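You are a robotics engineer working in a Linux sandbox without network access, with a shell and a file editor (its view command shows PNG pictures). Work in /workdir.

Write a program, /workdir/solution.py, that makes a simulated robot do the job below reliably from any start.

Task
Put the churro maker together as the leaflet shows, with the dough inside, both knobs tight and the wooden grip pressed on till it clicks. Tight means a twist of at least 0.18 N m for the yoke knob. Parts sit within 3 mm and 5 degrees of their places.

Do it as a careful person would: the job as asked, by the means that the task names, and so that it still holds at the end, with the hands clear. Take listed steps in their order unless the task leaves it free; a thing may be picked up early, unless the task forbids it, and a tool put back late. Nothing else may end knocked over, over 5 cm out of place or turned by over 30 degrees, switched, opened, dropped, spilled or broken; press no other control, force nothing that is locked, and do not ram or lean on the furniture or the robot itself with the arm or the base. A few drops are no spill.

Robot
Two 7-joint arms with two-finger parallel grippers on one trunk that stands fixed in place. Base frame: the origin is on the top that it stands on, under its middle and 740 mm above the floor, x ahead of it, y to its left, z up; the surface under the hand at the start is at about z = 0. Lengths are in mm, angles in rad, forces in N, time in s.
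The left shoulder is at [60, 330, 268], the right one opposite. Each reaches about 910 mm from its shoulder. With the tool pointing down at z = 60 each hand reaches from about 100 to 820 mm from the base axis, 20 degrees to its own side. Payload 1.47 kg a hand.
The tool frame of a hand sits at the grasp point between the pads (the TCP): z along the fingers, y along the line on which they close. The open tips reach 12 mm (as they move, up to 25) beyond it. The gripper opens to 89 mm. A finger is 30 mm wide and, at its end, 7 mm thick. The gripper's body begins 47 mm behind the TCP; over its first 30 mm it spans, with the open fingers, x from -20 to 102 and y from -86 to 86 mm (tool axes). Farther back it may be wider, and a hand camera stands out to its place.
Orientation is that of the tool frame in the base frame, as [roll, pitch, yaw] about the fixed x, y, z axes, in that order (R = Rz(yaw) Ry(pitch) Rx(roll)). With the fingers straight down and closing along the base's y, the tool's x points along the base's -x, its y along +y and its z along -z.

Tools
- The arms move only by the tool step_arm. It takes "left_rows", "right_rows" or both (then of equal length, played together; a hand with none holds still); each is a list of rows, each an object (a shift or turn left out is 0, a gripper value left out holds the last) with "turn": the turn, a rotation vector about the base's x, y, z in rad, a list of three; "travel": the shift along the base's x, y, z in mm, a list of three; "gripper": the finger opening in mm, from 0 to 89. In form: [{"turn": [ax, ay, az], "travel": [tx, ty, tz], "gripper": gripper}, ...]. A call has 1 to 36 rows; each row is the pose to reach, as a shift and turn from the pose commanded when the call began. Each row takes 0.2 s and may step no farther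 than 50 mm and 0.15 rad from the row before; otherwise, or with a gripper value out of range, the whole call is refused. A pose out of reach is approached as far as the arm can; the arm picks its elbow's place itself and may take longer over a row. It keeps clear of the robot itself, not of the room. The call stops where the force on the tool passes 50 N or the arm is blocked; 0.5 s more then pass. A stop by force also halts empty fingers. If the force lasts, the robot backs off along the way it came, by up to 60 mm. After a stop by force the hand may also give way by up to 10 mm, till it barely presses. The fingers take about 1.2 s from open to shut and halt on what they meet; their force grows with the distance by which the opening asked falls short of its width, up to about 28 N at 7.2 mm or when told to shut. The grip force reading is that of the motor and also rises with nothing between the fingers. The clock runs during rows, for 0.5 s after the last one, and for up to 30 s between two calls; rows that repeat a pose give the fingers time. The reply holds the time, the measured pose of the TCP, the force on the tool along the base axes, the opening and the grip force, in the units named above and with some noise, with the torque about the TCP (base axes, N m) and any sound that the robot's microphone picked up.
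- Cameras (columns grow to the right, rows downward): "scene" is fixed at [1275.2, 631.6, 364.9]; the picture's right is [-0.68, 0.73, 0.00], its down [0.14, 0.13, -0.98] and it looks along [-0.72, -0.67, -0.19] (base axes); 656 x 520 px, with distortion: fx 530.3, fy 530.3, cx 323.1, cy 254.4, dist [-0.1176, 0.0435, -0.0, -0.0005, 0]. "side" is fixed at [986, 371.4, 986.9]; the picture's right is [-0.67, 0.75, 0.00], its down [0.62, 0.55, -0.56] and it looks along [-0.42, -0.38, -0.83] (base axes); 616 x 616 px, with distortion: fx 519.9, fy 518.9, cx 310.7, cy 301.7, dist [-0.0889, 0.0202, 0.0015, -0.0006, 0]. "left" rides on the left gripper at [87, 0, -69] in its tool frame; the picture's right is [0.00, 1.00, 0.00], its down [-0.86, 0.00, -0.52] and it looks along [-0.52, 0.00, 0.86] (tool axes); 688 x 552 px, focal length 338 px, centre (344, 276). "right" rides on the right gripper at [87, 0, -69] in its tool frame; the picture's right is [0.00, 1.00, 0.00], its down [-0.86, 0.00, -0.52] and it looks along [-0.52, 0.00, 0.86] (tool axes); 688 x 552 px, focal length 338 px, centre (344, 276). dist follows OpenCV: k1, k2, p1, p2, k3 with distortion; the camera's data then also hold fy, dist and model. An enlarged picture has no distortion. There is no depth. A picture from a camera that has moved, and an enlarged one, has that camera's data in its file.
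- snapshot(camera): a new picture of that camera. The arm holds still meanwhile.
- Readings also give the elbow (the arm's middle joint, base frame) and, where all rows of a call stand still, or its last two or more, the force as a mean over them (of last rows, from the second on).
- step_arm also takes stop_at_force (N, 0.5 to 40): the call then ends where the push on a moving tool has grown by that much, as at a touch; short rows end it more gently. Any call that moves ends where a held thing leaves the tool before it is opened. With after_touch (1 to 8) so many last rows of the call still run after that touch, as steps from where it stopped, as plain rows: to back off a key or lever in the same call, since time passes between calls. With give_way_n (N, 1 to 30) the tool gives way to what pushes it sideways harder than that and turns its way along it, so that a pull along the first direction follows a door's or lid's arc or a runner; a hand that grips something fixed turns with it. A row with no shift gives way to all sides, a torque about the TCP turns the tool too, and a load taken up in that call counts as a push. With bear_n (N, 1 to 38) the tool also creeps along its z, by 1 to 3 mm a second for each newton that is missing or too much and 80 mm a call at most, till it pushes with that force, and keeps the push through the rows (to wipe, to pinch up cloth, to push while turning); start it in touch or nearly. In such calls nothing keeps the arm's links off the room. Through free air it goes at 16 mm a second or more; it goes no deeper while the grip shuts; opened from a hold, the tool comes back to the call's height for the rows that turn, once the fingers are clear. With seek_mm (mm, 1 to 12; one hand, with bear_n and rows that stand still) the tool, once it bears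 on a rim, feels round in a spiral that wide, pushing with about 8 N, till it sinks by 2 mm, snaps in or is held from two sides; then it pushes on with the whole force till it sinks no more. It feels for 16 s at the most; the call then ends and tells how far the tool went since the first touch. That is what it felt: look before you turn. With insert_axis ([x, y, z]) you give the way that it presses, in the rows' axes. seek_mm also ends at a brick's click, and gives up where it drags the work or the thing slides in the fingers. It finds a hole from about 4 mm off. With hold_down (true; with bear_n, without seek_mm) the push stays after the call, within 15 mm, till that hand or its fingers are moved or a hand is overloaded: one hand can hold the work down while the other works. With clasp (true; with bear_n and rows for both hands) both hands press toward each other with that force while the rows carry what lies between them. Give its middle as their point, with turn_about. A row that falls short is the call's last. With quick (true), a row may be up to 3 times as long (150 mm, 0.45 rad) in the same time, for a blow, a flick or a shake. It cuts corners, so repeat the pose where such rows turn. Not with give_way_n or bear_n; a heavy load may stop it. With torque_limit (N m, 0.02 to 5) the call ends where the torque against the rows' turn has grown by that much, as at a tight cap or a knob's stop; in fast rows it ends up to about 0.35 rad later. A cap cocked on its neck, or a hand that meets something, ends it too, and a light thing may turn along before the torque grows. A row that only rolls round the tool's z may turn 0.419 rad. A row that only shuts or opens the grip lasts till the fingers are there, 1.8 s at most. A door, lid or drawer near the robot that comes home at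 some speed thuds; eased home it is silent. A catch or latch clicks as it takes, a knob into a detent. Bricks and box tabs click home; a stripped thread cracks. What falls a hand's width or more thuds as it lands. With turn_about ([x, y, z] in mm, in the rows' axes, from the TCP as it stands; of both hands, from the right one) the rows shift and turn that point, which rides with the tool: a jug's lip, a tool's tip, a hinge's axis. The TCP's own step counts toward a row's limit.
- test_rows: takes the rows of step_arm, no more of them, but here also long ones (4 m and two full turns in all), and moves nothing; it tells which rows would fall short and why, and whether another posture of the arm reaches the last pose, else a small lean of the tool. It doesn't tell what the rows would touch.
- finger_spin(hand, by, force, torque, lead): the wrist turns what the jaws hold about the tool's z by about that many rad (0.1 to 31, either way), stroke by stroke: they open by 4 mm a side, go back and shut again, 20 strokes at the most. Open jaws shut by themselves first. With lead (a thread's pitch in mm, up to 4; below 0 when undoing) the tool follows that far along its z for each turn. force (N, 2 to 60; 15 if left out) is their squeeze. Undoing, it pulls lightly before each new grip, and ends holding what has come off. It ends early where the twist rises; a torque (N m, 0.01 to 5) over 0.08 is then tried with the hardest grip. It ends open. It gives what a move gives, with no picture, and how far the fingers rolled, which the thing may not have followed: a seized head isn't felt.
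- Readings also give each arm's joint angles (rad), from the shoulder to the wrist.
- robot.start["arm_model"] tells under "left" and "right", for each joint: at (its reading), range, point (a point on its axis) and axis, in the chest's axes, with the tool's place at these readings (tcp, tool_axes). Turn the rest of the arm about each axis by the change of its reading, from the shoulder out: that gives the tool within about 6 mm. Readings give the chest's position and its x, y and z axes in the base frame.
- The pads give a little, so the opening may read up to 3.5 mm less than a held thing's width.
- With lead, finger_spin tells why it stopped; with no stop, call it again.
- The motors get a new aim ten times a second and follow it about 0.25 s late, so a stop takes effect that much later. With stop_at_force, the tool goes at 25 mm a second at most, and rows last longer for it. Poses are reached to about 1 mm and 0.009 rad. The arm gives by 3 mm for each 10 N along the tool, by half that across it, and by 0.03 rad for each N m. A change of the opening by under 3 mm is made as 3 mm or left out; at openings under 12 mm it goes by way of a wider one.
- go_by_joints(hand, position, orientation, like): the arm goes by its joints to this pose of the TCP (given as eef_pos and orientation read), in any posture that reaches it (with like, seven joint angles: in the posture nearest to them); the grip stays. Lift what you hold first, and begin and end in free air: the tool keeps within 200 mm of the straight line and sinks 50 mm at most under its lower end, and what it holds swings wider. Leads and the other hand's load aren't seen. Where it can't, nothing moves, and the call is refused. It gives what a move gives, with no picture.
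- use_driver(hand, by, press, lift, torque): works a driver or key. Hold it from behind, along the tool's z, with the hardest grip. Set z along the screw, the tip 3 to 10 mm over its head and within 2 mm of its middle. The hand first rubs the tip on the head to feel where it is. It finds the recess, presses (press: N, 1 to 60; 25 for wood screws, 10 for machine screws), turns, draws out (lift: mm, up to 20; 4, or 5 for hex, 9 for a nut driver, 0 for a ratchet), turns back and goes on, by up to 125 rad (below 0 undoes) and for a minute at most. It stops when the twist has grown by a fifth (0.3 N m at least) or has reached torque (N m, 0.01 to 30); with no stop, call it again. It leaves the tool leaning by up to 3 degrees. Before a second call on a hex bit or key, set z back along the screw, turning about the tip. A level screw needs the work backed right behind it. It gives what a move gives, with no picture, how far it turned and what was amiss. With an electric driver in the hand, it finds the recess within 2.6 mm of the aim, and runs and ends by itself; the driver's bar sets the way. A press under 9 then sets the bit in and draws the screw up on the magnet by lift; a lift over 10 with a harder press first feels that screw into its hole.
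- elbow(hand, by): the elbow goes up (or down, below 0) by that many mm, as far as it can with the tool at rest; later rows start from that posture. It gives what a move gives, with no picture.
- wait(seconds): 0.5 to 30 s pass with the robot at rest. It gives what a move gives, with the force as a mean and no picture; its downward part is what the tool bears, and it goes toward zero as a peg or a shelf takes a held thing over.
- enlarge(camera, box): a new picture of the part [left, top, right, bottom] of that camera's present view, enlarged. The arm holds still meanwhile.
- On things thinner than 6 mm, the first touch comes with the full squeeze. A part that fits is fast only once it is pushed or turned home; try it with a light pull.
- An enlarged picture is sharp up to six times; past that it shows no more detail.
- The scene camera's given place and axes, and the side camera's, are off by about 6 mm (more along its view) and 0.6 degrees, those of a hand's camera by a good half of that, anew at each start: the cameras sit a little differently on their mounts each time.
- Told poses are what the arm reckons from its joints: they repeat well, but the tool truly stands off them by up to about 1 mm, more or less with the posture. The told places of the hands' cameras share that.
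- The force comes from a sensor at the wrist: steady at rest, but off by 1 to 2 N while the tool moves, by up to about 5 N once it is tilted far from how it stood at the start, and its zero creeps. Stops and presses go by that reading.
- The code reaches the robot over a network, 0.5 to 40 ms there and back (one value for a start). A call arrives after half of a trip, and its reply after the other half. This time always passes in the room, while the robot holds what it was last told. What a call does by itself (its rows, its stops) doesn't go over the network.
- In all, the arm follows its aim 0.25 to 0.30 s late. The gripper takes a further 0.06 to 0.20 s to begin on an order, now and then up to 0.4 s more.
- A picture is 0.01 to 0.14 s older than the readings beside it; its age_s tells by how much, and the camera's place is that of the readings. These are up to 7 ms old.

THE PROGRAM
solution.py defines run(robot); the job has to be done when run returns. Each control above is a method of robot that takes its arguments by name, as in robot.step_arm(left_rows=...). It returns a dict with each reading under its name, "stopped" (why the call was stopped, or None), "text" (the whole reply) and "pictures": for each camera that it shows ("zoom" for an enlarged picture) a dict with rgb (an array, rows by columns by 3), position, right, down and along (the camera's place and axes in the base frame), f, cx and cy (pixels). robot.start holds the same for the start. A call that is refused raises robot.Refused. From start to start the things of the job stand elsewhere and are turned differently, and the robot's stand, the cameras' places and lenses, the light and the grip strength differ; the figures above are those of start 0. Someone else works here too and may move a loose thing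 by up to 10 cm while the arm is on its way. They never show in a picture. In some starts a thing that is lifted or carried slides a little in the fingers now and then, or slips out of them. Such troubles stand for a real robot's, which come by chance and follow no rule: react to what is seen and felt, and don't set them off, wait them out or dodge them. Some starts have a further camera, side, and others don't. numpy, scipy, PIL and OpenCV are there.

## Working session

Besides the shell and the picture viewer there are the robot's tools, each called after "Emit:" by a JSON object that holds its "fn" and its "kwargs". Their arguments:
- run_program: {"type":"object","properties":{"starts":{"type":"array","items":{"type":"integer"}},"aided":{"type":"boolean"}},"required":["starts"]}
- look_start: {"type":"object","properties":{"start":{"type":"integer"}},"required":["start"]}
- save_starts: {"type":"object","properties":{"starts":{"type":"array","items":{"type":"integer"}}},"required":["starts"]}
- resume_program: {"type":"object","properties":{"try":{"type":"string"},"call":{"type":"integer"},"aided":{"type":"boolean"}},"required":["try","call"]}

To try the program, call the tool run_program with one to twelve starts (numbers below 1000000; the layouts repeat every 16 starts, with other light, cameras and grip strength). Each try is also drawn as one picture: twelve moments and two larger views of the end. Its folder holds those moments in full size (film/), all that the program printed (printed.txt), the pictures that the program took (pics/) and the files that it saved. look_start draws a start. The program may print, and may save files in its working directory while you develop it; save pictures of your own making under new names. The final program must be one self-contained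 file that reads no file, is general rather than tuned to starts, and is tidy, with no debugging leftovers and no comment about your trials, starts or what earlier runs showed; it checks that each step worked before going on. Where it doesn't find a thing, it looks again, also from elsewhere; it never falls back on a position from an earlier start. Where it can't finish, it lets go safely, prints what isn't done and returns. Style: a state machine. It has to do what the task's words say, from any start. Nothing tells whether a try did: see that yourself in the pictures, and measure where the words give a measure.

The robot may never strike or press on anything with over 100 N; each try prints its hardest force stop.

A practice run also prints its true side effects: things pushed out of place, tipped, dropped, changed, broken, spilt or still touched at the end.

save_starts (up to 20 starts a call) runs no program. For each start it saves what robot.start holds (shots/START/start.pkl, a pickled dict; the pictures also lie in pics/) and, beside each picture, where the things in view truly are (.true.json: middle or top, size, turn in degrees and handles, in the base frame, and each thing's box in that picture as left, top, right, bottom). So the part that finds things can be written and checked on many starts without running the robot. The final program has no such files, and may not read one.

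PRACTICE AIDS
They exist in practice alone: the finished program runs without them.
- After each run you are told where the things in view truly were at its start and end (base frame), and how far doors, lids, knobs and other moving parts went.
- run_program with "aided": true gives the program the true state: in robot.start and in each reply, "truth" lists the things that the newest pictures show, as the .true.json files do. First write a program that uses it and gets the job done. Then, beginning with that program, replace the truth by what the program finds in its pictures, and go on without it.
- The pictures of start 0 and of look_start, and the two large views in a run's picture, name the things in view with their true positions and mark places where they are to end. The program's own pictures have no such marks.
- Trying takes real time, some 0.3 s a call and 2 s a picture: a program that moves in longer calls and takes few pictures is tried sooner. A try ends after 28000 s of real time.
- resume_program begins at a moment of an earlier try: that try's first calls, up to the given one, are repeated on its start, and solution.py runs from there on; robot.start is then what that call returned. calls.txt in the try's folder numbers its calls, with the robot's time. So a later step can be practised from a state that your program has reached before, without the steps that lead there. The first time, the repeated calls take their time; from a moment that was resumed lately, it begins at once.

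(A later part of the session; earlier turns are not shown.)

```bash
cd /workdir/dev; cat p1_geom.py p2_shapes.py
```

```text
"""Puts the churro maker together: nozzle, barrel, dough, plunger, yoke, two knobs, grip.

Lengths are in mm, angles in rad, forces in N. Poses are 4x4 matrices in the robot's base frame.
A part's own frame has its origin in the middle of its foot and z along its axis.
"""
import heapq
from contextlib import contextmanager
from dataclasses import dataclass, field, replace
from enum import Enum, auto
from functools import cached_property, lru_cache
from itertools import islice, product

import cv2
import numpy as np
from scipy.spatial.transform import Rotation

UP = np.array([0.0, 0.0, 1.0])


# ---------------------------------------------------------------- geometry

def unit(v):
    return v / np.maximum(np.linalg.norm(v, axis=-1, keepdims=True), 1e-9)


def wrap(angle):
    return (angle + np.pi) % (2 * np.pi) - np.pi


def turn(vector):
    return cv2.Rodrigues(np.asarray(vector, float))[0]


def turn_between(a, b):
    """The rotation vector that takes the axes b to the axes a."""
    return Rotation.from_matrix(a[:3, :3] @ b[:3, :3].T).as_rotvec()


def pose(place=(0, 0, 0), axes=np.eye(3)):
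    result = np.eye(4)
    result[:3, :3], result[:3, 3] = axes, place
    return result


def inverse(p):
    return pose(-p[:3, :3].T @ p[:3, 3], p[:3, :3].T)


def shifted(p, by):
    return pose(p[:3, 3] + by, p[:3, :3])


def apply(p, points):
    return np.asarray(points, float) @ p[:3, :3].T + p[:3, 3]


def lean_to(direction):
    """The level rotation vector that takes UP to the direction."""
    axis = np.cross(UP, direction)
    size = np.linalg.norm(axis)
    return (axis / size if size > 1e-9 else np.array([1.0, 0, 0])) * np.arctan2(size, direction[2])


def tilt_of(p):
    return np.arccos(np.clip(p[2, 2], -1, 1))


def heading(vector):
    return np.arctan2(vector[1], vector[0])


def tool_axes(yaw, lean=(0, 0, 0)):
    """Fingers down with the camera's side toward yaw, then leant by a level rotation vector."""
    return turn(lean) @ turn(UP * yaw) @ np.diag([1.0, -1.0, -1.0])


def yaw_and_lean(tool):
    lean = lean_to(-tool[:3, 2])
    return heading(turn(-lean) @ tool[:3, 0]), lean


def circle(radius, height, count, x=0.0):
    angle = np.arange(count) * 2 * np.pi / count
    return np.column_stack([x + radius * np.cos(angle), radius * np.sin(angle), np.full(count, float(height))])


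def between(a, b, step):
    """Points strictly between a and b, about a step apart."""
    count = max(1, int(np.linalg.norm(b - a) / step))
    return a + (b - a) * ((np.arange(count) + 0.5) / count)[:, None]


# ---------------------------------------------------------------- shapes

@dataclass(eq=False)
class Block:
    """A convex solid: its corners for drawing, and the round-cornered box about it for distances."""
    colour: str
    corners: np.ndarray
    middle: np.ndarray
    half: np.ndarray
    rounding: float

    def distance(self, points):
        q = np.abs(points - self.middle) - self.half
        x, y, z = q[..., 0], q[..., 1], q[..., 2]
        side = np.hypot(np.maximum(x, 0), np.maximum(y, 0)) + np.minimum(np.maximum(x, y), 0) - self.rounding
        return np.hypot(np.maximum(side, 0), np.maximum(z, 0)) + np.minimum(np.maximum(side, z), 0)

    @cached_property
    def skin(self):
        """Points all over the surface."""
        size = self.half + (self.rounding, self.rounding, 0)
        step = 5.0 if size.max() < 46 else 10.0
        grid = np.array(list(product(*[np.linspace(-s, s, int(2 * s / step) + 2) for s in size])))
        grid = grid[(np.abs(grid) > size - 1e-6).any(1)]
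        if self.rounding:
            grid[:, :2] *= self.rounding / np.maximum(np.hypot(*grid[:, :2].T), self.rounding)[:, None]
        return grid + self.middle


@dataclass(eq=False)
class Rim:
    """A closed edge on a face that looks up (1) or down (-1); one in a bore shows only through its mouth."""
    loop: np.ndarray
    facing: int = 1
    mouth: np.ndarray = None


@dataclass(eq=False)
class Shape:
    blocks: list
    rims: list = ()
    mouth: np.ndarray = None    # of a hollow shape: the edge through which its inside shows

    def __post_init__(self):
        self.corners = np.vstack([block.corners for block in self.blocks])
        low, high = self.corners.min(0), self.corners.max(0)
        self.middle, self.height = (low + high) / 2, high[2]
        self.radius = np.linalg.norm(self.corners - self.middle, axis=1).max()
        self.is_round = self.blocks[0].rounding > 0

    def distance(self, points):
        return np.min([block.distance(points) for block in self.blocks], axis=0)

    @cached_property
    def skin(self):
        points = np.vstack([block.skin for block in self.blocks])
        return points[self.distance(points) > -0.5]


def lathe(colour, *profile, x=0.0):
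    """A turned solid from (radius, height) pairs."""
    radii, heights = np.array(profile, float).T
    corners = np.vstack([circle(r, h, 48 if r > 8 else 20, x) for r, h in profile])
    middle = np.array([x, 0, (heights.min() + heights.max()) / 2])
    return Block(colour, corners, middle, np.array([0, 0, np.ptp(heights) / 2]), radii.max())


def box(colour, xs, ys, zs, fillet=0.0):
    corners = np.array(list(product(xs, ys, zs)), float)
    middle, half = corners.mean(0), np.ptp(corners, axis=0) / 2
    if fillet:
        ball = unit(np.array(list(product((0, 1, 2), repeat=3))[1:], float)) - 1
        corners = (corners[:, None] + np.sign(corners - middle)[:, None] * fillet * ball).reshape(-1, 3)
    return Block(colour, corners, middle, half, 0.0)


def squeezed(shape, share):
    """A shape for drawing, narrowed along its y."""
    return Shape([replace(block, corners=block.corners * [1, share, 1]) for block in shape.blocks],
                 [replace(rim, loop=rim.loop * [1, share, 1]) for rim in shape.rims])


def round_rim(radius, height, facing=1, x=0.0, mouth=None):
    return Rim(circle(radius, height, 48, x), facing, None if mouth is None else circle(*mouth, 48, x))


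def square_rim(x, y, height, facing=1):
    return Rim(np.array([[x, y, height], [-x, y, height], [-x, -y, height], [x, -y, height]], float), facing)


STUDS = (56.5, -56.5)
STUD_TOP = 171.0
THREAD_PITCH = 1.25
THREAD_LENGTH = 7.7     # how far a knob has to be screwed down once it has slid onto its stud
RELEASE = 10    # how far the fingers open to let go

FRAME = Shape(
    [box("red", (-85, 85), (-60, 60), (0, 12), 4.3), box("red", (-68.3, 68.3), (-32.8, 32.8), (44.6, 54.5))]
    + [lathe("steel", (6.9, 12), (6.9, 144.8), x=x) for x in STUDS]
    + [lathe("steel", (4, 145), (4, 169), (3, STUD_TOP), x=x) for x in STUDS],
    [round_rim(10.9, 54.5)] + [round_rim(r, h, x=x) for x in STUDS for r, h in ((6.9, 144.8), (3, STUD_TOP))])
BOARD = Shape([box("wood", (-400, 400), (-165, 165), (0, 12))], [square_rim(400, 165, 12)])
RING = Shape([lathe("wood", (23, 0), (23, 26))], [round_rim(23, 26), round_rim(11.5, 26)])
NOZZLE = Shape(
    [lathe("brass", (29, 21.7), (29, 43.7)), lathe("brass", (6.5, 0), (10, 12), (10, 21.7))],
    [round_rim(25.6, 42.3), round_rim(4.4, 26, mouth=(25.6, 42.3))])
BARREL = Shape(
    [lathe("steel", (25.2, 0.3), (25.2, 84))],
    [round_rim(25.2, 84), round_rim(22.1, 84), round_rim(22, 0, mouth=(22.1, 84)),
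     round_rim(25.2, 0.3, -1), round_rim(22, 0.3, -1)], circle(22.1, 84, 48))
DOUGH = Shape([lathe("cream", (17.1, 0), (19.5, 3.4), (19.5, 54.6), (17.1, 58))],
              [round_rim(17.1, 58), round_rim(17.1, 0, -1)])
PLUNGER = Shape(
    [lathe("white", (20, 0), (21.7, 2), (21.7, 12)), lathe("steel", (4.85, 12), (4.85, 87.5), (3.7, 90))],
    [round_rim(3.7, 90)])
YOKE = Shape(
    [box("red", (-70.2, 70.2), (-14.7, 14.7), (0, 12))],
    [round_rim(r, 12, x=x) for r, x in ((4.75, STUDS[0]), (6.1, 0), (4.75, STUDS[1]))])
KNOB = Shape([lathe("black", (13, 7), (14.2, 8.7), (14.2, 19.3), (12.7, 21)),
              lathe("brass", (8.5, 0), (9, 0.5), (9, 7))], [round_rim(13, 21)])
GRIP = Shape([lathe("brown", (13, 14), (21, 17.3), (22.9, 19.6), (22.9, 25.7), (20.9, 29.4), (11, 33)),
              lathe("brown", (13, 0), (13, 14))])


LEAFLET = Shape([box("white", (-210, 210), (0, 3), (0, 292))])
LEAFLET_LEAN = 0.44
SUPPORTS = Shape([box("wood", (x - 5, x + 5), (-25, 25), (-12, 2)) for x in (-30, 30)])
SHOULDERS = {"left": np.array([60.0, 330.0, 268.0]), "right": np.array([60.0, -330.0, 268.0])}
TRUNK_FOOT = Shape([lathe("grey", (53, 0), (53, 30)), box("black", (-40, 40), (-36, 36), (30, 92)),
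                    box("black", (-100, 75), (-27, 27), (92, 108))])
TRUNK_POST = Shape([box("black", (-26, 26), (-19, 19), (0, 500))])
ARM_BASE = Shape([lathe("white", (68, 0), (68, 330))])
ROBOT = [(TRUNK_FOOT, pose()), (TRUNK_POST, pose([-12, 0, 104], turn([0, -0.24, 0]))),
         *((ARM_BASE, pose(shoulder * [1, 1, 0])) for shoulder in SHOULDERS.values())]


@dataclass(eq=False)
class Kind:
    """A kind of part: how it looks, lies and is held, and where it goes."""
    name: str
    shape: Shape
    colour: str
    tilts: tuple    # the tilts, in degrees, at which it comes to rest
    width: float    # between the fingers
    tips: tuple     # heights for the finger tips when it is taken along its axis
    waist: float    # the height at which it is taken aslant
    seat: float     # the height of its foot in the frame
    lead: float     # how far above its seat it could first catch on something

    @property
    def is_round(self):
        return self.shape.is_round


NOZZLE_KIND = Kind("nozzle", NOZZLE, "brass", (0, 20, 46, 90, 180), 58, (26, 32), 33, 33.5, 21)
BARREL_KIND = Kind("barrel", BARREL, None, (0, 17, 90), 50, (50, 60), 60, 60.3, 18)
DOUGH_KIND = Kind("dough", DOUGH, None, (0, 20, 90), 39, (38, 43), 40, 60.0, 86)
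PLUNGER_KIND = Kind("plunger", PLUNGER, "white", (0, 19, 102), 10, (55, 65), 55, 118.0, 28)
YOKE_KIND = Kind("yoke", YOKE, "red", (0,), 30, (3,), 6, 145.0, 64)
KNOB_KIND = Kind("knob", KNOB, "black", (0, 25, 54, 90, 180), 29, (8, 11, 14), 15, 157.0, 14.5)
GRIP_KIND = Kind("grip", GRIP, "brown", (0, 20, 62, 140, 180), 46, (11, 15), 23, 195.0, 14)


def finger_reach(opening):
    """How far the finger tips stand beyond the TCP."""
    return float(np.interp(opening, (0, 30, 45, 58, 75, 89), (25, 24.7, 23.6, 21.8, 17.6, 12)))


@lru_cache(maxsize=None)
def gripper_shape(opening):
    """The fingers with their links, then body, back box, camera and wrist, in the tool frame."""
    tip, inner = finger_reach(opening), opening / 2
    blocks = []
    for side in (-1, 1):
        spans = ((15, 0, 7, 12, 0), (15, 0, 15, 40, 11), (15, 0, 19, 52, 38), (15, 0, 30, 66, 48),
                 (8, 15, 38, 70, 52), (8, 28, 47, 88, 60))
        blocks += [box("black", (-x, x), (side * (inner + y0), side * (inner + y1)), (tip - z0, tip - z1))
                   for x, y0, y1, z0, z1 in spans]
    blocks += [box("white", (-29, 29), (-54, 54), (-80, -47)), box("white", (-39, 39), (-54, 54), (-155, -80)),
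               box("black", (-61, -35), (-18, 18), (-124, -83)), box("black", (68, 103), (-15, 15), (-102, -62)),
               box("black", (39, 72), (-7, 7), (-138, -92)), lathe("white", (56, -290), (56, -155))]
    return Shape(blocks)
```

```bash
cd /workdir/dev; cat p5_plan.py
```

```text
# ---------------------------------------------------------------- planning

SIDES = {"left": -1.0, "right": 1.0}
OTHER = {"left": "right", "right": "left"}
ARM_SPAN = 630.0
STEEPEST_TOOL = np.radians(62)
ROD_OPENING, ROD_RUN_UP = 28, 130.0
DOWNWARD = np.diag([1.0, -1.0, -1.0])
SPINS = np.array([pose(axes=turn(UP * angle)) for angle in np.arange(36) * np.pi / 18])


@dataclass(eq=False)
class Part:
    kind: Kind
    stud: float = 0.0               # where along the frame it goes
    at: np.ndarray = None           # its pose, while that is known
    last_seen: np.ndarray = None
    ruled_out: list = field(default_factory=list)   # places where a close look did not find it
    laid_at: list = field(default_factory=list)     # places where it was set down to be taken anew
    seat: np.ndarray = None         # the pose that it is to end in, once its turn has come
    fast: bool = False              # screwed tight or clicked on
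    done: bool = False
    attempts: int = 0
    mishandlings: int = 0           # setbacks while it was held
    doubts: dict = field(default_factory=lambda: dict.fromkeys(SIDES, 0.0))     # a cost for each hand that failed it

    @property
    def thing(self):
        return self.kind.shape, self.at

    @property
    def middle(self):
        return apply(self.at, self.kind.shape.middle)

    def accept(self, score, at):
        """Takes a sighting for true if it is good enough; else the part counts as lost."""
        self.at = at if score > FOUND else None
        if self.at is not None:
            self.last_seen = self.middle
        return self.at is not None

    def seat_in(self, frame):
        return frame @ pose([self.stud, 0, self.kind.seat])

    @property
    def is_on_seat(self):
        """Whether it is lined up with its place, all the way down or not."""
        off = self.at[:3, 3] - self.seat[:3, 3]
        return np.hypot(*off[:2]) < 6 and -8 < off[2] < self.kind.lead + 6 and tilt_of(self.at) < 0.25

    @property
    def is_home(self):
        off = self.at[:3, 3] - self.seat[:3, 3]
        return (np.hypot(*off[:2]) < (5 if self.kind is DOUGH_KIND else 3) and abs(off[2]) < 4
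                and tilt_of(self.at) < np.radians(5) and (self.fast or self.kind not in (KNOB_KIND, GRIP_KIND)))


class Scene:
    """What is known to stand where."""

    def __init__(self, parts):
        self.parts, self.fixtures = parts, list(ROBOT)
        self.board = self.frame = None
        self.is_surveyed = False

    def things(self, without=None):
        return self.fixtures + [part.thing for part in self.parts if part.at is not None and part is not without]

    def floors(self):
        return [] if self.board is None else [(BOARD, self.board)]

    def ground(self, points):
        """The height of the table, the board or the frame's base under the points."""
        height = flat(points)
        for block, at in ((BOARD.blocks[0], self.board), (FRAME.blocks[0], self.frame)):
            local = apply(inverse(at), points)
            height = np.where((np.abs(local[..., :2]) < block.half[:2]).all(-1), at[2, 3] + 2 * block.half[2], height)
        return height


def clearance(points, poses, things, table=True, enough=30.0):
    """For each pose, how near the points, carried along with it, come to the things and the table."""
    world = np.asarray(points, float) @ np.swapaxes(poses[:, :3, :3], 1, 2) + poses[:, None, :3, 3]
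    gaps = np.minimum(world[..., 2], enough) if table else np.full(world.shape[:2], enough)
    x, y, z = np.moveaxis(world, -1, 0).copy()
    for shape, at in things:
        corners = apply(at, shape.corners)
        low, high = corners.min(0) - enough, corners.max(0) + enough
        near = (x > low[0]) & (x < high[0]) & (y > low[1]) & (y < high[1]) & (z < high[2])
        if near.any():
            gaps[near] = np.minimum(gaps[near], shape.distance(apply(inverse(at), world[near])))
    return gaps.min(1)


def bearing(hand, tools):
    """The directions from the shoulder to the tools."""
    return np.arctan2(tools[..., 1, 3] - SHOULDERS[hand][1], tools[..., 0, 3] - SHOULDERS[hand][0])


def wrist_roll(hand, tools):
    """How far the wrist is rolled from the middle of its range."""
    yaw = np.arctan2(tools[..., 1, 0] + tools[..., 0, 1], tools[..., 0, 0] - tools[..., 1, 1])
    return wrap(yaw - bearing(hand, tools) - 0.2 * SIDES[hand])


def wrist_of(hand, tools):
    """Where the flange and the wrist stand for each pose of the tool."""
    ahead = tools[:, :3, 2]
    flange = tools[:, :3, 3] - 247 * ahead
    inward = SHOULDERS[hand] - flange
    return flange, flange + 76 * unit(inward - ahead * np.sum(inward * ahead, 1, keepdims=True))


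def room_to_other_arm(hand, tools):
    """How far each pose keeps the hand from the other arm's base and shoulder, and the way to more room."""
    probes = np.array([[0, 0, 0], [0, 0, -247], CAMERA_PLACE])
    away = (probes @ np.swapaxes(tools[:, :3, :3], 1, 2) + tools[:, None, :3, 3])[..., :2] - (60, 275 * SIDES[hand])
    return (np.linalg.norm(away, axis=2) - (140, 140, 105)).min(1), unit(away[:, 0])


def strain(hand, tools, things, steepest=STEEPEST_TOOL):
    """What it costs the arm to hold the tool at each pose; infinite where it cannot."""
    ahead, (flange, wrist) = tools[:, :3, 2], wrist_of(hand, tools)
    stretch = np.linalg.norm(wrist - SHOULDERS[hand], axis=1)
    folded = np.sum(unit(SHOULDERS[hand] - flange) * ahead, 1)
    tilt, roll = np.arccos(np.clip(-ahead[:, 2], -1, 1)), np.abs(wrist_roll(hand, tools))
    cost = 20 * tilt + 3 * roll + 0.3 * np.maximum(stretch - 590, 0) + 0.1 * np.maximum(330 - stretch, 0)
    cost += 60 * np.maximum(folded - 0.55, 0) + 0.08 * np.maximum(SIDES[hand] * flange[:, 1], 0)
    room = room_to_other_arm(hand, tools)[0]
    cost += 0.3 * np.maximum(40 - room, 0)
    able = (stretch < ARM_SPAN) & (stretch > 200) & (tilt < steepest) & (roll < 2.55) & (folded < 0.9) & (room > 0)
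    forearm = wrist[:, None] + unit(SHOULDERS[hand] - wrist)[:, None] * np.arange(0, 241, 40.0)[:, None]
    for shape, at in things[len(ROBOT):]:
        if shape.height > 60:
            able &= shape.distance(apply(inverse(at), forearm)).min(1) > 60
    return np.where(able, cost, np.inf)


def swept(tools, way, length):
    """The tools, and poses behind each of them along the way, one set after another."""
    poses = np.tile(tools, (int(length / 15) + 2, 1, 1, 1))
    poses[..., :3, 3] += np.linspace(0, length, len(poses))[:, None, None] * way
    return poses.reshape(-1, 4, 4)


def ranked(costs, extra_cost, count=250):
    """Indices in the order of their whole cost; the extra cost is worked out for the cheapest ones only."""
    order = [index for index in np.argsort(costs)[:count] if np.isfinite(costs[index])]
    waiting = []
    for index in order + [None]:
        while waiting and (index is None or waiting[0][0] <= costs[index]):
            yield heapq.heappop(waiting)
        if index is not None:
            total = costs[index] + extra_cost(index)
            if np.isfinite(total):
                heapq.heappush(waiting, (total, index))


def crowding(gap):
    """What it costs to come so near to something."""
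    return np.where(gap > 2, 45 / np.clip(gap, 2, 15) - 3, np.inf) * 2


@dataclass(eq=False)
class Hold:
    """A way to hold a part."""
    cost: float
    at: np.ndarray      # the part's pose in the tool's frame
    rest: float = None  # for a hold aslant, the tilt that the part is set down with to be taken anew


@lru_cache(maxsize=None)
def holds_of(kind):
    """A part is held along its axis; else aslant to stand it up; else across, to lay it where that can be done."""
    reach = finger_reach(kind.width)
    holds = [Hold(6.0 * rank, pose([0, 0, reach + tip], DOWNWARD)) for rank, tip in enumerate(kind.tips)]
    if not kind.is_round:
        return holds
    lying = np.radians(max(tilt for tilt in kind.tilts if tilt < 110))
    fingers = gripper_shape(kind.width).corners
    for cost, rest, slants in ((70, 0.0, (14, 24, 34, 40, 45, 50, 57)), (200, lying, (70, 90, 110, 124, 135, 146))):
        for slant, side, aside, depth in product(np.radians(slants), (1, -1), range(-10, 11, 2), (18, 12, 8, 5, 3)):
            axes = turn([0, side * slant, 0]) @ DOWNWARD
            hold = pose([aside, 0, reach - depth] - kind.waist * axes[:, 2], axes)
            tool = lying_at(kind.shape, turn([0, -side * rest, 0]), np.zeros(3)) @ inverse(hold)
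            lowest = (fingers @ tool[2, :3]).min() + tool[2, 3]
            if lowest > (-5 if rest else 1.5) and -tool[2, 2] > np.cos(STEEPEST_TOOL) and not (rest and aside):
                holds.append(Hold(cost + 15 * abs(slant - rest) + 0.6 * abs(aside) + 60 / depth, hold, -side * rest))
    return holds


@dataclass(eq=False)
class Grasp:
    cost: float
    tool: np.ndarray
    hold: Hold
    opening: int
    run_up: float

    @property
    def before(self):
        return self.tool @ pose(-self.run_up * UP)


def run_up(kind, hold):
    """How far the tool has to draw back from a hold till the fingers are well clear of the part."""
    return finger_reach(kind.width) - apply(hold, kind.shape.corners)[:, 2].min() + 15


def grasps(hand, part, scene):
    """The ways for a hand to take a part, best first."""
    kind, things = part.kind, scene.things(without=part)
    at = pose(part.at[:3, 3], turn(lean_to(part.at[:3, 2]))) if kind.is_round else part.at
    level = pose(axes=turn(UP * heading(at[:3, 2])))
    spins = (level @ SPINS) if kind.is_round else SPINS[::18]
    holds = holds_of(kind)
    tools = np.vstack([at @ spins @ inverse(hold.at) for hold in holds])
    which = np.repeat(np.arange(len(holds)), len(spins))
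    costs = np.array([hold.cost for hold in holds])[which] + 25 * np.abs(tools[:, 2, 1])
    costs[np.abs(tools[:, 2, 1]) > 0.45] = np.inf
    befores = tools @ np.array([pose(-run_up(kind, hold.at) * UP) for hold in holds])[which]
    costs += np.maximum(strain(hand, tools, things), strain(hand, befores, things))
    openings = [min(89, kind.width + 2 * gap) for gap in ((8, 4) if kind.width > 20 else (13, 6))]
    able = np.isfinite(costs)
    for shape in map(gripper_shape, (kind.width, openings[-1])):
        if able.any():
            able[able] = clearance(shape.corners[:160], tools[able], things + scene.floors(), enough=3.0) > 1.2
    costs = np.concatenate([np.where(able, costs, np.inf) + 8 * rank for rank in range(len(openings))])

    def extra_cost(index):
        tool, opening = tools[index % len(tools)], openings[index // len(tools)]
        way, fingers = swept(tool[None], -tool[:3, 2], run_up(kind, inverse(tool) @ at)), gripper_shape(opening).skin
        shut = gripper_shape(kind.width).skin
        if min(clearance(fingers, way, scene.floors() + [part.thing], enough=3.0).min(),
               clearance(shut, tool[None], scene.floors(), enough=3.0)[0]) < 1.2:
            return np.inf
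        return float(crowding(clearance(fingers, way, things, table=False, enough=15.0).min()))

    for total, index in ranked(costs, extra_cost):
        hold = holds[which[index % len(tools)]]
        yield Grasp(total, tools[index % len(tools)], hold, openings[index // len(tools)], run_up(kind, hold.at))


def placings(hand, goal, hold, kind, things, rise):
    """Tool poses that bring a held part down to the goal from a height, turned any way it may be; best first."""
    tools = np.array([turned_upright(goal, spin) for spin in (SPINS if kind.is_round else SPINS[::18])]) @ inverse(hold)
    costs = np.maximum(strain(hand, tools, things), strain(hand, swept(tools, UP, rise)[-len(tools):], things))
    fingers = gripper_shape(kind.width + RELEASE).skin

    def extra_cost(index):
        return float(crowding(clearance(fingers, swept(tools[index][None], UP, rise), things, False, 15.0).min() + 1))

    return (tools[index] for _, index in ranked(costs, extra_cost))


def rod_holds(hand, rod, things):
    """Level tool poses that take the plunger's rod from a side of the frame, with their costs; best first."""
    tools = []
    for side, swing in product((1, -1), (0, 0.15, -0.15, 0.3, -0.3)):
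        ahead = turn(UP * swing) @ rod[:3, 1] * side
        tools.append(pose(rod[:3, 3] - 10 * ahead, tool_axes(heading(ahead), np.pi / 2 * np.cross(ahead, UP))))
    tools, fingers = np.array(tools), gripper_shape(ROD_OPENING).skin
    costs = np.maximum(*(strain(hand, tools @ pose(-back * UP), things, np.pi) for back in (0, ROD_RUN_UP)))
    costs += 30 * np.sum(unit(SHOULDERS[hand] - rod[:3, 3]) * tools[:, :3, 2], 1)

    def extra_cost(index):
        way = swept(tools[index][None], -tools[index][:3, 2], ROD_RUN_UP)
        elbow_room = clearance([[0, 0, -200], [0, 0, -300]], way, things, False, 200.0).min()
        return float(crowding(clearance(fingers, way, things, enough=15.0).min())) + 0.5 * (200 - elbow_room)

    return ((total, tools[index]) for total, index in ranked(costs, extra_cost))


def gripped(kind, hold):
    """A hold once the fingers have centred and squared the part between them."""
    axis, across = unit(hold[:3, 2] * [1, 0, 1]), np.array([0.0, -1.0, 0.0])
    waist = apply(hold, kind.waist * UP) * [1, 0, 1]
    return pose(waist - kind.waist * axis, np.column_stack([np.cross(across, axis), across, axis]))


def turned_upright(at, spin):
    return pose(at[:3, 3], spin[:3, :3] @ at[:3, :3])


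def placed_like(goal, hold, tool, is_round=True):
    """The pose nearest to the tool's that brings the part held to the goal."""
    now = tool @ hold
    if is_round:
        axis = np.cross(now[:3, 2], goal[:3, 2])
        axes = turn(unit(axis) * np.arctan2(np.linalg.norm(axis), now[:3, 2] @ goal[:3, 2])) @ now[:3, :3]
    else:
        axes = goal[:3, :3] @ turn(UP * np.pi * (now[:3, 0] @ goal[:3, 0] < 0))
    return pose(goal[:3, 3], axes) @ inverse(hold)


def free_spots(hand, part, near, scene):
    """Places on the board with room to set a part down and take it again, best first."""
    local = np.array(list(product(np.arange(-350, 351, 20.0), np.arange(-115, 116, 23.0), [BOARD.height])))
    spots = np.array([pose(place) for place in apply(scene.board, local)])
    room = clearance([[0, 0, 10], [0, 0, 50], [0, 0, 100]], spots, scene.things(without=part), False, 130.0)
    span = np.linalg.norm(spots[:, :2, 3] - SHOULDERS[hand][:2], axis=1)
    costs = 0.1 * np.linalg.norm(spots[:, :3, 3] - near, axis=1) - 0.6 * room + 0.3 * np.maximum(span - 600, 0)
    for place, berth in [(shoulder, 380) for shoulder in SHOULDERS.values()] + [(old, 100) for old in part.laid_at]:
        costs += 0.3 * np.maximum(berth - np.linalg.norm((spots[:, :3, 3] - place)[:, :2], axis=1), 0)
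    good = (room > part.kind.shape.radius + 5) & (span > 280) & (span < 680)
    return spots[good][np.argsort(costs[good])][:40]


def stagings(hand, part, hold, rest, near, scene):
    """Tool poses that set a held part down at this tilt so that it can be taken in a better way; best first."""
    kind = part.kind
    axes = placed_like(pose(axes=turn([0, rest, 0]) if kind.is_round else np.eye(3)), hold, pose(axes=DOWNWARD),
                       kind.is_round) @ hold
    for spot in free_spots(hand, part, near, scene):
        goal = shifted(lying_at(kind.shape, axes[:3, :3], spot[:3, 3]), spot[2, 3] * UP)
        for tool in islice(placings(hand, goal, hold, kind, scene.things(), 30), 0, 30, 3 if rest else 30):
            laid = Part(kind, at=tool @ hold)
            nexts = (next(grasps(other, laid, scene), None) for other in (hand, *SIDES))
            if any(grasp and grasp.cost < (150 if rest else 40) for grasp in nexts):
                yield tool
                break


def viewpoints(hand, point, now, scene, without=None):
    """Poses from which the hand's camera sees the point well, best first."""
    outward = unit((point - SHOULDERS[hand]) * [1, 1, 0])
    tools, costs = [], []
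    leans = [(0, 0), *product((0.25, 0.5, 0.75, 0.95), (0,)), *product((0.3, 0.6), (-1.2, 1.2))]
    for distance, (lean, aside), yaw in product((150, 200, 260), leans, np.arange(18) * np.pi / 9):
        axes = tool_axes(heading(outward) + yaw, lean * np.cross(turn(UP * aside) @ outward, UP))
        tools.append(pose(point - distance * axes[:, 2], axes))
        costs.append(0.08 * distance + 8 * abs(aside))
    tools, things = np.array(tools), scene.things()
    costs = costs + strain(hand, tools, things) + 2 * np.abs(wrist_roll(hand, tools) - wrist_roll(hand, now))

    def extra_cost(index):
        if clearance(gripper_shape(89).skin, tools[index][None], things + scene.floors())[0] < 22:
            return np.inf
        sight = between(point, apply(tools[index], CAMERA_PLACE), 8.0)[3:]
        return 2 * (20 - clearance(sight, pose()[None], scene.things(without), False, 20.0)[0])

    return (tools[index] for _, index in ranked(costs, extra_cost))


def route(hand, start, goal, points, things):
    """Poses from start to goal that swing about the shoulder and rise over whatever is in the way."""
    ends = np.array([start, goal])
    radius = np.linalg.norm(ends[:, :2, 3] - SHOULDERS[hand][:2], axis=1)
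    angle, leans = bearing(hand, ends), np.array([yaw_and_lean(end)[1] for end in ends])
    yaw = angle + wrist_roll(hand, ends) + 0.2 * SIDES[hand]
    length = np.linalg.norm(goal[:3, 3] - start[:3, 3]) + 100 * (np.ptp(yaw) + 2 * np.linalg.norm(leans[1] - leans[0]))
    poses = []
    for share in np.linspace(0, 1, int(length / 25) + 2):
        mix = np.array([1 - share, share])
        place = SHOULDERS[hand] * [1, 1, 0] + mix @ radius * turn(UP * (mix @ angle))[:, 0] + UP * (mix @ ends[:, 2, 3])
        poses.append(pose(place, tool_axes(mix @ yaw, mix @ leans)))
    poses = np.array(poses)
    room, away = room_to_other_arm(hand, poses[1:-1])
    poses[1:-1, :2, 3] += away * np.maximum(25 - room, 0)[:, None]
    heights, low = poses[:, 2, 3].copy(), np.arange(1, len(poses) - 1)
    for _ in range(20):
        low = low[clearance(points, poses[low], things) < 25] if len(low) else low
        poses[low, 2, 3] += 15
    raised = np.where(poses[:, 2, 3] > heights, poses[:, 2, 3], 0)
    raised = np.maximum.reduce([raised, np.append(raised[1:], 0), np.append(0, raised[:-1])])
    raised = np.minimum(np.maximum.accumulate(raised), np.maximum.accumulate(raised[::-1])[::-1])
    poses[:, 2, 3] = np.maximum(heights, raised)
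    inward = SHOULDERS[hand] - wrist_of(hand, poses)[1]
    poses[:, :2, 3] += unit(inward[:, :2]) * np.maximum(np.linalg.norm(inward, axis=1) - ARM_SPAN, 0)[:, None]
    return [start, *poses, goal]
```

```bash
cd /workdir/dev; cat p6_arm.py p7_cell.py
```

```text
# ---------------------------------------------------------------- the arm

class Setback(Exception):
    """A step did not go as it should."""


def paced(path, stride):
    """Rows' poses along a path, each a stride at most from the last, starting and ending gently."""
    spans = [max(np.linalg.norm(b[:3, 3] - a[:3, 3]) / stride, np.linalg.norm(turn_between(b, a)) / 0.14, 1e-9)
             for a, b in zip(path, path[1:])]
    run = np.concatenate([[0], np.cumsum(spans)])
    steps = np.ones(int(np.ceil(run[-1])))
    if stride > 10:
        steps = np.concatenate([[0.35, 0.7], steps[2:], [0.65, 0.35, 0.1]])
    poses = []
    for mark in np.cumsum(steps) * run[-1] / steps.sum():
        index = min(np.searchsorted(run, mark) - 1, len(spans) - 1)
        a, b, share = path[index], path[index + 1], (mark - run[index]) / spans[index]
        poses.append(pose(a[:3, 3] + share * (b[:3, 3] - a[:3, 3]), turn(share * turn_between(b, a)) @ a[:3, :3]))
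    return poses


class Arm:
    """One arm with its gripper and camera."""

    def __init__(self, robot, hand):
        self.robot, self.hand, self.lens = robot, hand, Lens()
        self.frame = None       # the frame's pose as this arm reckons it
        self.load = self.hold = None    # the part in the hand, and its pose in the tool's frame
        self.aim = None
        self.read(robot.start)

    def read(self, reply):
        """Takes in a reply. The aim follows the pose commanded, and the readings without their scatter."""
        axes = Rotation.from_euler("xyz", reply[self.hand + "_orientation"]).as_matrix()
        self.tool = pose(reply[self.hand + "_eef_pos"], axes)
        self.opening, self.squeeze = reply[self.hand + "_width"], reply[self.hand + "_finger_force"]
        self.force, self.reply = np.array(reply[self.hand + "_ft_force"]), reply
        if self.aim is None or reply["stopped"] or not self.is_at(self.aim, 2.0, 0.02):
            self.aim = self.tool
        else:
            drift = np.concatenate([self.tool[:3, 3] - self.aim[:3, 3], turn_between(self.tool, self.aim)])
            self.aim = nudged(self.aim, 0.5 * drift, self.aim[:3, 3])
        return reply["stopped"]

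    def is_at(self, goal, shift=4.0, angle=0.04):
        return (np.linalg.norm(self.tool[:3, 3] - goal[:3, 3]) < shift
                and np.linalg.norm(turn_between(self.tool, goal)) < angle)

    def rows(self, poses, start, **fingers):
        return {self.hand + "_rows": [dict(travel=(at[:3, 3] - start[:3, 3]).tolist(),
                                           turn=turn_between(at, start).tolist(), **fingers) for at in poses]}

    def play(self, poses, opening=None, **options):
        """Runs through the poses, a row each; gives the reason if it was stopped."""
        fingers = {} if opening is None else {"gripper": float(opening)}
        while poses:
            count = next((index for index, at in enumerate(poses[:36])
                          if np.linalg.norm(turn_between(at, self.aim)) > 2.9), min(36, len(poses)))
            reply = self.robot.step_arm(**self.rows(poses[:count], self.aim, **fingers), **options)
            self.aim, poses = poses[count - 1], poses[count:]
            if poses and not reply["stopped"]:
                aim = self.aim
                self.read(reply)
                self.aim = aim
            elif self.read(reply):
                return reply["stopped"]
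        return None

    def follow(self, path, stride=45.0, opening=None):
        """Goes along a path through free air."""
        poses = paced([self.aim, *path], stride)
        stopped = self.play(poses + poses[-1:], opening)
        if not stopped and not self.is_at(path[-1]) and self.is_at(path[-1], 15.0, 0.15):
            stopped = self.play(paced([self.aim, path[-1]], 5.0))
        if stopped or not self.is_at(path[-1]):
            raise Setback(stopped or "the arm fell short of its goal")

    def feel(self, path, stride, force):
        """Goes slowly along a path; gives the reason if a touch or the like ended it."""
        return self.play(paced([self.aim, *path], stride), stop_at_force=force)

    def can_follow(self, path):
        poses = path[::len(path) // 30 + 1] + path[-3:]
        return "short" not in self.robot.test_rows(**self.rows(poses, self.aim))["text"]

    def set_fingers(self, opening):
        self.play([self.aim] * 2, opening)

    def settle_fingers(self):
        """Waits for the fingers to stand still, since they may hunt on something soft; tells whether they do."""
        for _ in range(4):
            opening, squeeze = self.opening, self.squeeze
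            self.rest(0.5)
            if abs(self.opening - opening) < 0.25 and abs(self.squeeze - squeeze) < 1.5:
                return True
        return False

    def back_off(self, length):
        """Draws the tool back along its fingers, as far as the arm can."""
        poses = paced([self.aim, self.aim @ pose(-length * UP)], 15.0)
        self.play(poses + poses[-1:])

    def go_by_joints(self, goal):
        """Goes to a pose in the posture nearest to the one that the arm started in."""
        self.read(self.robot.go_by_joints(
            hand=self.hand, position=goal[:3, 3].tolist(), like=list(self.robot.start[self.hand + "_joint angles"]),
            orientation=Rotation.from_matrix(goal[:3, :3]).as_euler("xyz").tolist()))

    def heard(self, *sounds):
        return any(line.startswith("heard") and sound in line
                   for line in self.reply["text"].splitlines() for sound in sounds)

    @property
    def load_corners(self):
        return apply(self.tool @ self.hold, self.load.kind.shape.corners)

    def rest(self, seconds):
        self.read(self.robot.wait(seconds=seconds))

    def view(self, picture):
        return View(picture, self.lens, self.tool, self.opening)

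    def snapshot(self):
        return self.view(self.robot.snapshot(camera=self.hand)["pictures"][self.hand])

    def close_up(self, points, margin):
        """An enlarged picture of the points and a margin in mm about them."""
        local = apply(inverse(self.tool @ pose(CAMERA_PLACE, CAMERA_AXES) @ self.lens.offset), points)
        scale = WIDE_FOCAL / np.maximum(local[:, 2:], 30)
        pixels = WIDE_SIZE / 2 + local[:, :2] * scale
        low, high = (pixels - margin * scale).min(0), (pixels + margin * scale).max(0)
        half = WIDE_SIZE / 2 * np.clip(np.max((high - low) / WIDE_SIZE), 1 / 4, 0.8)
        middle = np.clip((low + high) / 2, half, WIDE_SIZE - half)
        frame = [int(edge) for edge in (*(middle - half), *(middle + half))]
        return self.view(self.robot.enlarge(camera=self.hand, box=frame)["pictures"]["zoom"])


# ---------------------------------------------------------------- moving about and looking

# Rounds of tool poses (x, y, yaw, lean) from which the right hand's camera overlooks the table.
OVERVIEWS = [[pose([x, y, 320], tool_axes(yaw, [0, -lean, 0])) for x, y, yaw, lean in spots] for spots in (
    ((330, -40, 0, 0.1), (540, -40, 0, 0.15), (690, -40, 0, 0.5)),
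    ((640, -60, 1.9, 0.3), (420, -130, 1.7, 0), (240, -130, 1.5, 0)),
    ((260, 60, -0.7, 0), (420, 40, -1.4, 0), (620, -20, -1.4, 0.3)))]
# Loose things may have been moved, so the hands travel above the tallest of them everywhere.
LOOSE_LAYER = Shape([box("grey", (-200, 1100), (-700, 700), (0, 100))]), pose()
ROD_HOLD = 175.0    # the height in the frame at which the plunger's rod has room for the fingers
# How a part may have moved in the fingers, in the tool's axes: only along them, or every way that the pads allow.
ALONG_FINGERS = np.array([1e-3, 0.5, 4, 1e-5, 1e-5, 0.01])
BETWEEN_PADS = np.array([4, 0.5, 4, 1e-5, 0.1, 0.01])


class Workcell:
    """The two arms, of which one works at a time, and what they know of the scene."""

    def __init__(self, robot, parts):
        self.arms = {hand: Arm(robot, hand) for hand in SIDES}
        self.arm = self.arms["left"]
        self.scene = Scene(parts)

    @contextmanager
    def other_hand(self):
        """Lets the other arm work for a while, with this one staying as it is."""
        self.arm = self.arms[OTHER[self.arm.hand]]
        try:
            self.arm.rest(0.5)
            yield self.arm
        finally:
            self.arm = self.arms[OTHER[self.arm.hand]]

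    def way_to(self, goal):
        arm = self.arm
        points = gripper_shape(round(arm.opening)).skin
        if arm.load:
            points = np.vstack([points, apply(arm.hold, arm.load.kind.shape.skin)])
        return route(arm.hand, arm.aim, goal, points, self.scene.things() + [LOOSE_LAYER])

    def can_reach(self, *goals):
        return self.arm.can_follow(self.way_to(goals[0]) + list(goals[1:]))

    def travel(self, goal, opening=None):
        self.arm.follow(self.way_to(goal), 30.0 if self.arm.load else 45.0, opening)

    def park(self):
        """Takes the hand out of the way; from high up, by the joints if the usual way is barred."""
        arm, outward = self.arm, -SIDES[self.arm.hand] * 0.85
        goal = pose(SHOULDERS[arm.hand] + turn(UP * outward) @ [270, 0, 62], tool_axes(outward))
        try:
            self.travel(goal)
        except Setback:
            arm.play(paced([arm.aim, pose([*arm.aim[:2, 3], 340], arm.aim[:3, :3])], 15.0))
            if arm.tool[2, 3] < 250:
                raise
            arm.go_by_joints(goal)

    def use(self, hand):
        """Changes over to a hand."""
        if hand != self.arm.hand:
            self.park()
            self.arm = self.arms[hand]
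            self.arm.rest(0.5)

    def calibrate(self):
        """Lets the hand at work get to know its camera, and the frame's place as it reckons it."""
        frame, arm, views = self.scene.frame, self.arm, []
        roll = wrist_roll(arm.hand, arm.aim)
        for yaw in np.copysign(2.0, roll) * np.array([1, 0, -1]):
            self.travel(pose(frame[:3, 3] + 258 * UP, tool_axes(bearing(arm.hand, frame) + yaw)), 89)
            views.append(arm.close_up(apply(frame, [[0, 0, 73]]), 125))
        if arm.lens.wood is None:
            views[1].learn_wood()
        found, share = calibrate(views, frame)
        if share < 0.4:
            raise Setback("the frame does not show as it should")
        arm.frame = found

    def overview(self, tools):
        self.use("right")
        views = []
        for tool in tools:
            self.travel(tool, 89)
            views.append(self.arm.snapshot())
        return views

    def survey(self):
        """Finds the frame, what else stands fixed, and the parts that show from above."""
        scene, views = self.scene, []
        for tools in OVERVIEWS:
            views += self.overview(tools)
            views[1].learn_wood()
            scene.frame = find_frame(views)
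            if scene.frame is not None:
                break
        else:
            raise Setback("the frame is not to be seen")
        self.calibrate()
        scene.frame = self.arm.frame
        scene.board = find_board(views, scene.frame)
        leaflet = find_leaflet(views)
        scene.fixtures = [*ROBOT, (FRAME, scene.frame)] + ([] if leaflet is None else [(LEAFLET, leaflet)])
        rings = search(RING, None, (0,), views, scene.ground, scene.fixtures, TABLE[scene.ground(TABLE) > 0])
        scene.fixtures += [(RING, at) for score, at in rings[:1] if score > FOUND]
        for part in sorted(scene.parts, key=lambda part: (part.kind.colour is None, -part.kind.shape.radius)):
            self.find(part, views, TABLE, part.kind.tilts if part.kind.colour else (0,))
            if part.kind is YOKE_KIND and part.at is not None and part.at[2, 3] > scene.ground(part.middle) + 6:
                scene.fixtures.append((SUPPORTS, part.at))
        self.use("left")
        self.calibrate()
        scene.is_surveyed = True

    def sighting(self, part, views, tiles, tilts=None):
        """The likeliest pose of a part over the tiles, with its agreement."""
        kind, scene, others = part.kind, self.scene, self.scene.things(without=part)
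        lifts = (0,) if kind.is_round else (0, -SUPPORTS.corners[:, 2].min())
        found = search(kind.shape, kind.colour, tilts or kind.tilts, views, scene.ground, others, tiles, lifts)
        if part.seat is not None and np.linalg.norm((tiles - part.seat[:3, 3])[:, :2], axis=1).min() < TILE:
            score, at = search_seat(kind.shape, part.seat, kind.lead, views, others)
            found += [(score, at)] if score > SEEN_ON_SEAT else []
        found = [(score, at) for score, at in found
                 if all(np.linalg.norm(apply(at, kind.shape.middle) - place) > 15 for place in part.ruled_out)]
        return max(found, key=lambda item: item[0], default=(0.0, None))

    def find(self, part, views, tiles, tilts=None):
        """Looks for a part over the tiles; tells whether it is there."""
        return part.accept(*self.sighting(part, views, tiles, tilts))

    def look_at(self, point, part=None, elsewhere=False):
        """Takes the camera to where it sees the point; if asked, well away from where it is now."""
        def sight(tool):
            return unit(point - apply(tool, CAMERA_PLACE))

        tools = (tool for tool in viewpoints(self.arm.hand, point, self.arm.aim, self.scene, part)
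                 if not elsewhere or sight(tool) @ sight(self.arm.aim) < np.cos(0.5))
        tool = next(filter(self.can_reach, islice(tools, 12)), None)
        if tool is not None:
            self.travel(tool, 89)
        return tool is not None

    def hunt(self, part):
        """Looks for a part about the place where it was last, then over the whole table from three sides."""
        def looks():
            if part.last_seen is not None:
                spot = part.last_seen * [1, 1, 0] + 90 * UP
                views = [self.arm.snapshot() for again in (False, True) if self.look_at(spot, elsewhere=again)]
                yield views, tiles_near(spot, 250)
            for tools in OVERVIEWS:
                yield self.overview(tools), TABLE

        best = (0.0, None)
        for views, tiles in looks():
            best = max(best, self.sighting(part, views, tiles), key=lambda item: item[0])
            if best[0] > SURE:
                break
        if not part.accept(*best):
            part.ruled_out.clear()
            raise Setback(f"the {part.kind.name} is not to be seen")

    def pinpoint(self, part):
        """Looks closely at a part from two sides; tells whether it lies where it was thought to."""
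        middle, corners, views = part.middle, apply(part.at, part.kind.shape.corners), []
        for again in (False, True):
            if self.look_at(middle, part, again):
                views += [self.arm.snapshot(), self.arm.close_up(corners, 15)]
        if not views:
            part.doubts[self.arm.hand] += 150
            return False
        if not self.find(part, views, middle[None]):
            part.ruled_out.append(middle)
            self.find(part, views[-2:], tiles_near(middle, 150))
            return False
        self.check_neighbours(part, views[::2])
        return True

    def check_neighbours(self, part, views):
        """Brings the places of the loose parts about this one up to date."""
        for other in self.scene.parts:
            if other is part or other.done:
                continue
            if other.at is not None:
                hiders = self.scene.things(without=other)
                seeing = [view for view in views if in_sight(view, other.middle[None], [view.fingers, *hiders])[0]]
                if (np.linalg.norm(other.middle - part.middle) > 220 or not seeing
                        or agreement(*other.thing, seeing, hiders) > 0.25):
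                    continue
            known = other.at
            if not self.find(other, views, tiles_near(part.middle if known is None else other.middle, 130)):
                other.at = known

    def rod_holds(self, hand):
        """The ways for a hand to hold the plunger's rod, between the yoke and the grip's place."""
        things = self.scene.fixtures + [part.thing for part in self.scene.parts if part.done and part.kind is KNOB_KIND]
        return rod_holds(hand, self.scene.frame @ pose(ROD_HOLD * UP), things)

    def best_hand(self, part):
        """The hand that takes a part most easily, with a liking for the one at work."""
        def cost(hand):
            grasp = next(grasps(hand, part, self.scene), None)
            span = np.linalg.norm(part.middle - SHOULDERS[hand])
            helping = next(self.rod_holds(OTHER[hand]), [300])[0] if part.kind is GRIP_KIND else 0
            return (grasp.cost if grasp else 1000 + span / 10) + helping + part.doubts[hand] + 15 * (hand != self.arm.hand)
        return min(SIDES, key=cost)

    def measure_hold(self, view):
        """Finds how the load sits in the fingers; tells whether it shows there."""
        kind = self.arm.load.kind
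        shape = squeezed(DOUGH, view.opening / kind.width) if kind is DOUGH_KIND else kind.shape
        found = []
        for sag in (0, 4, 8, 12, 16, 20, -4, -8):
            for freedom, doubt in ((ALONG_FINGERS, 0.0), (BETWEEN_PADS, 0.3 if kind is DOUGH_KIND else 0.03)):
                at, _ = fit(shape, shifted(view.tool @ self.arm.hold, -sag * UP), [view], freedom,
                            (4, 3, 2, 1.2, 0.8, 0.5), axes=view.tool[:3, :3])
                found.append((agreement(shape, at, [view]) - doubt, at))
            score, at = max(found, key=lambda item: item[0])
            if score > 0.65:
                break
        if score > 0.35:
            self.arm.hold = inverse(view.tool) @ at
        return score > 0.35
```

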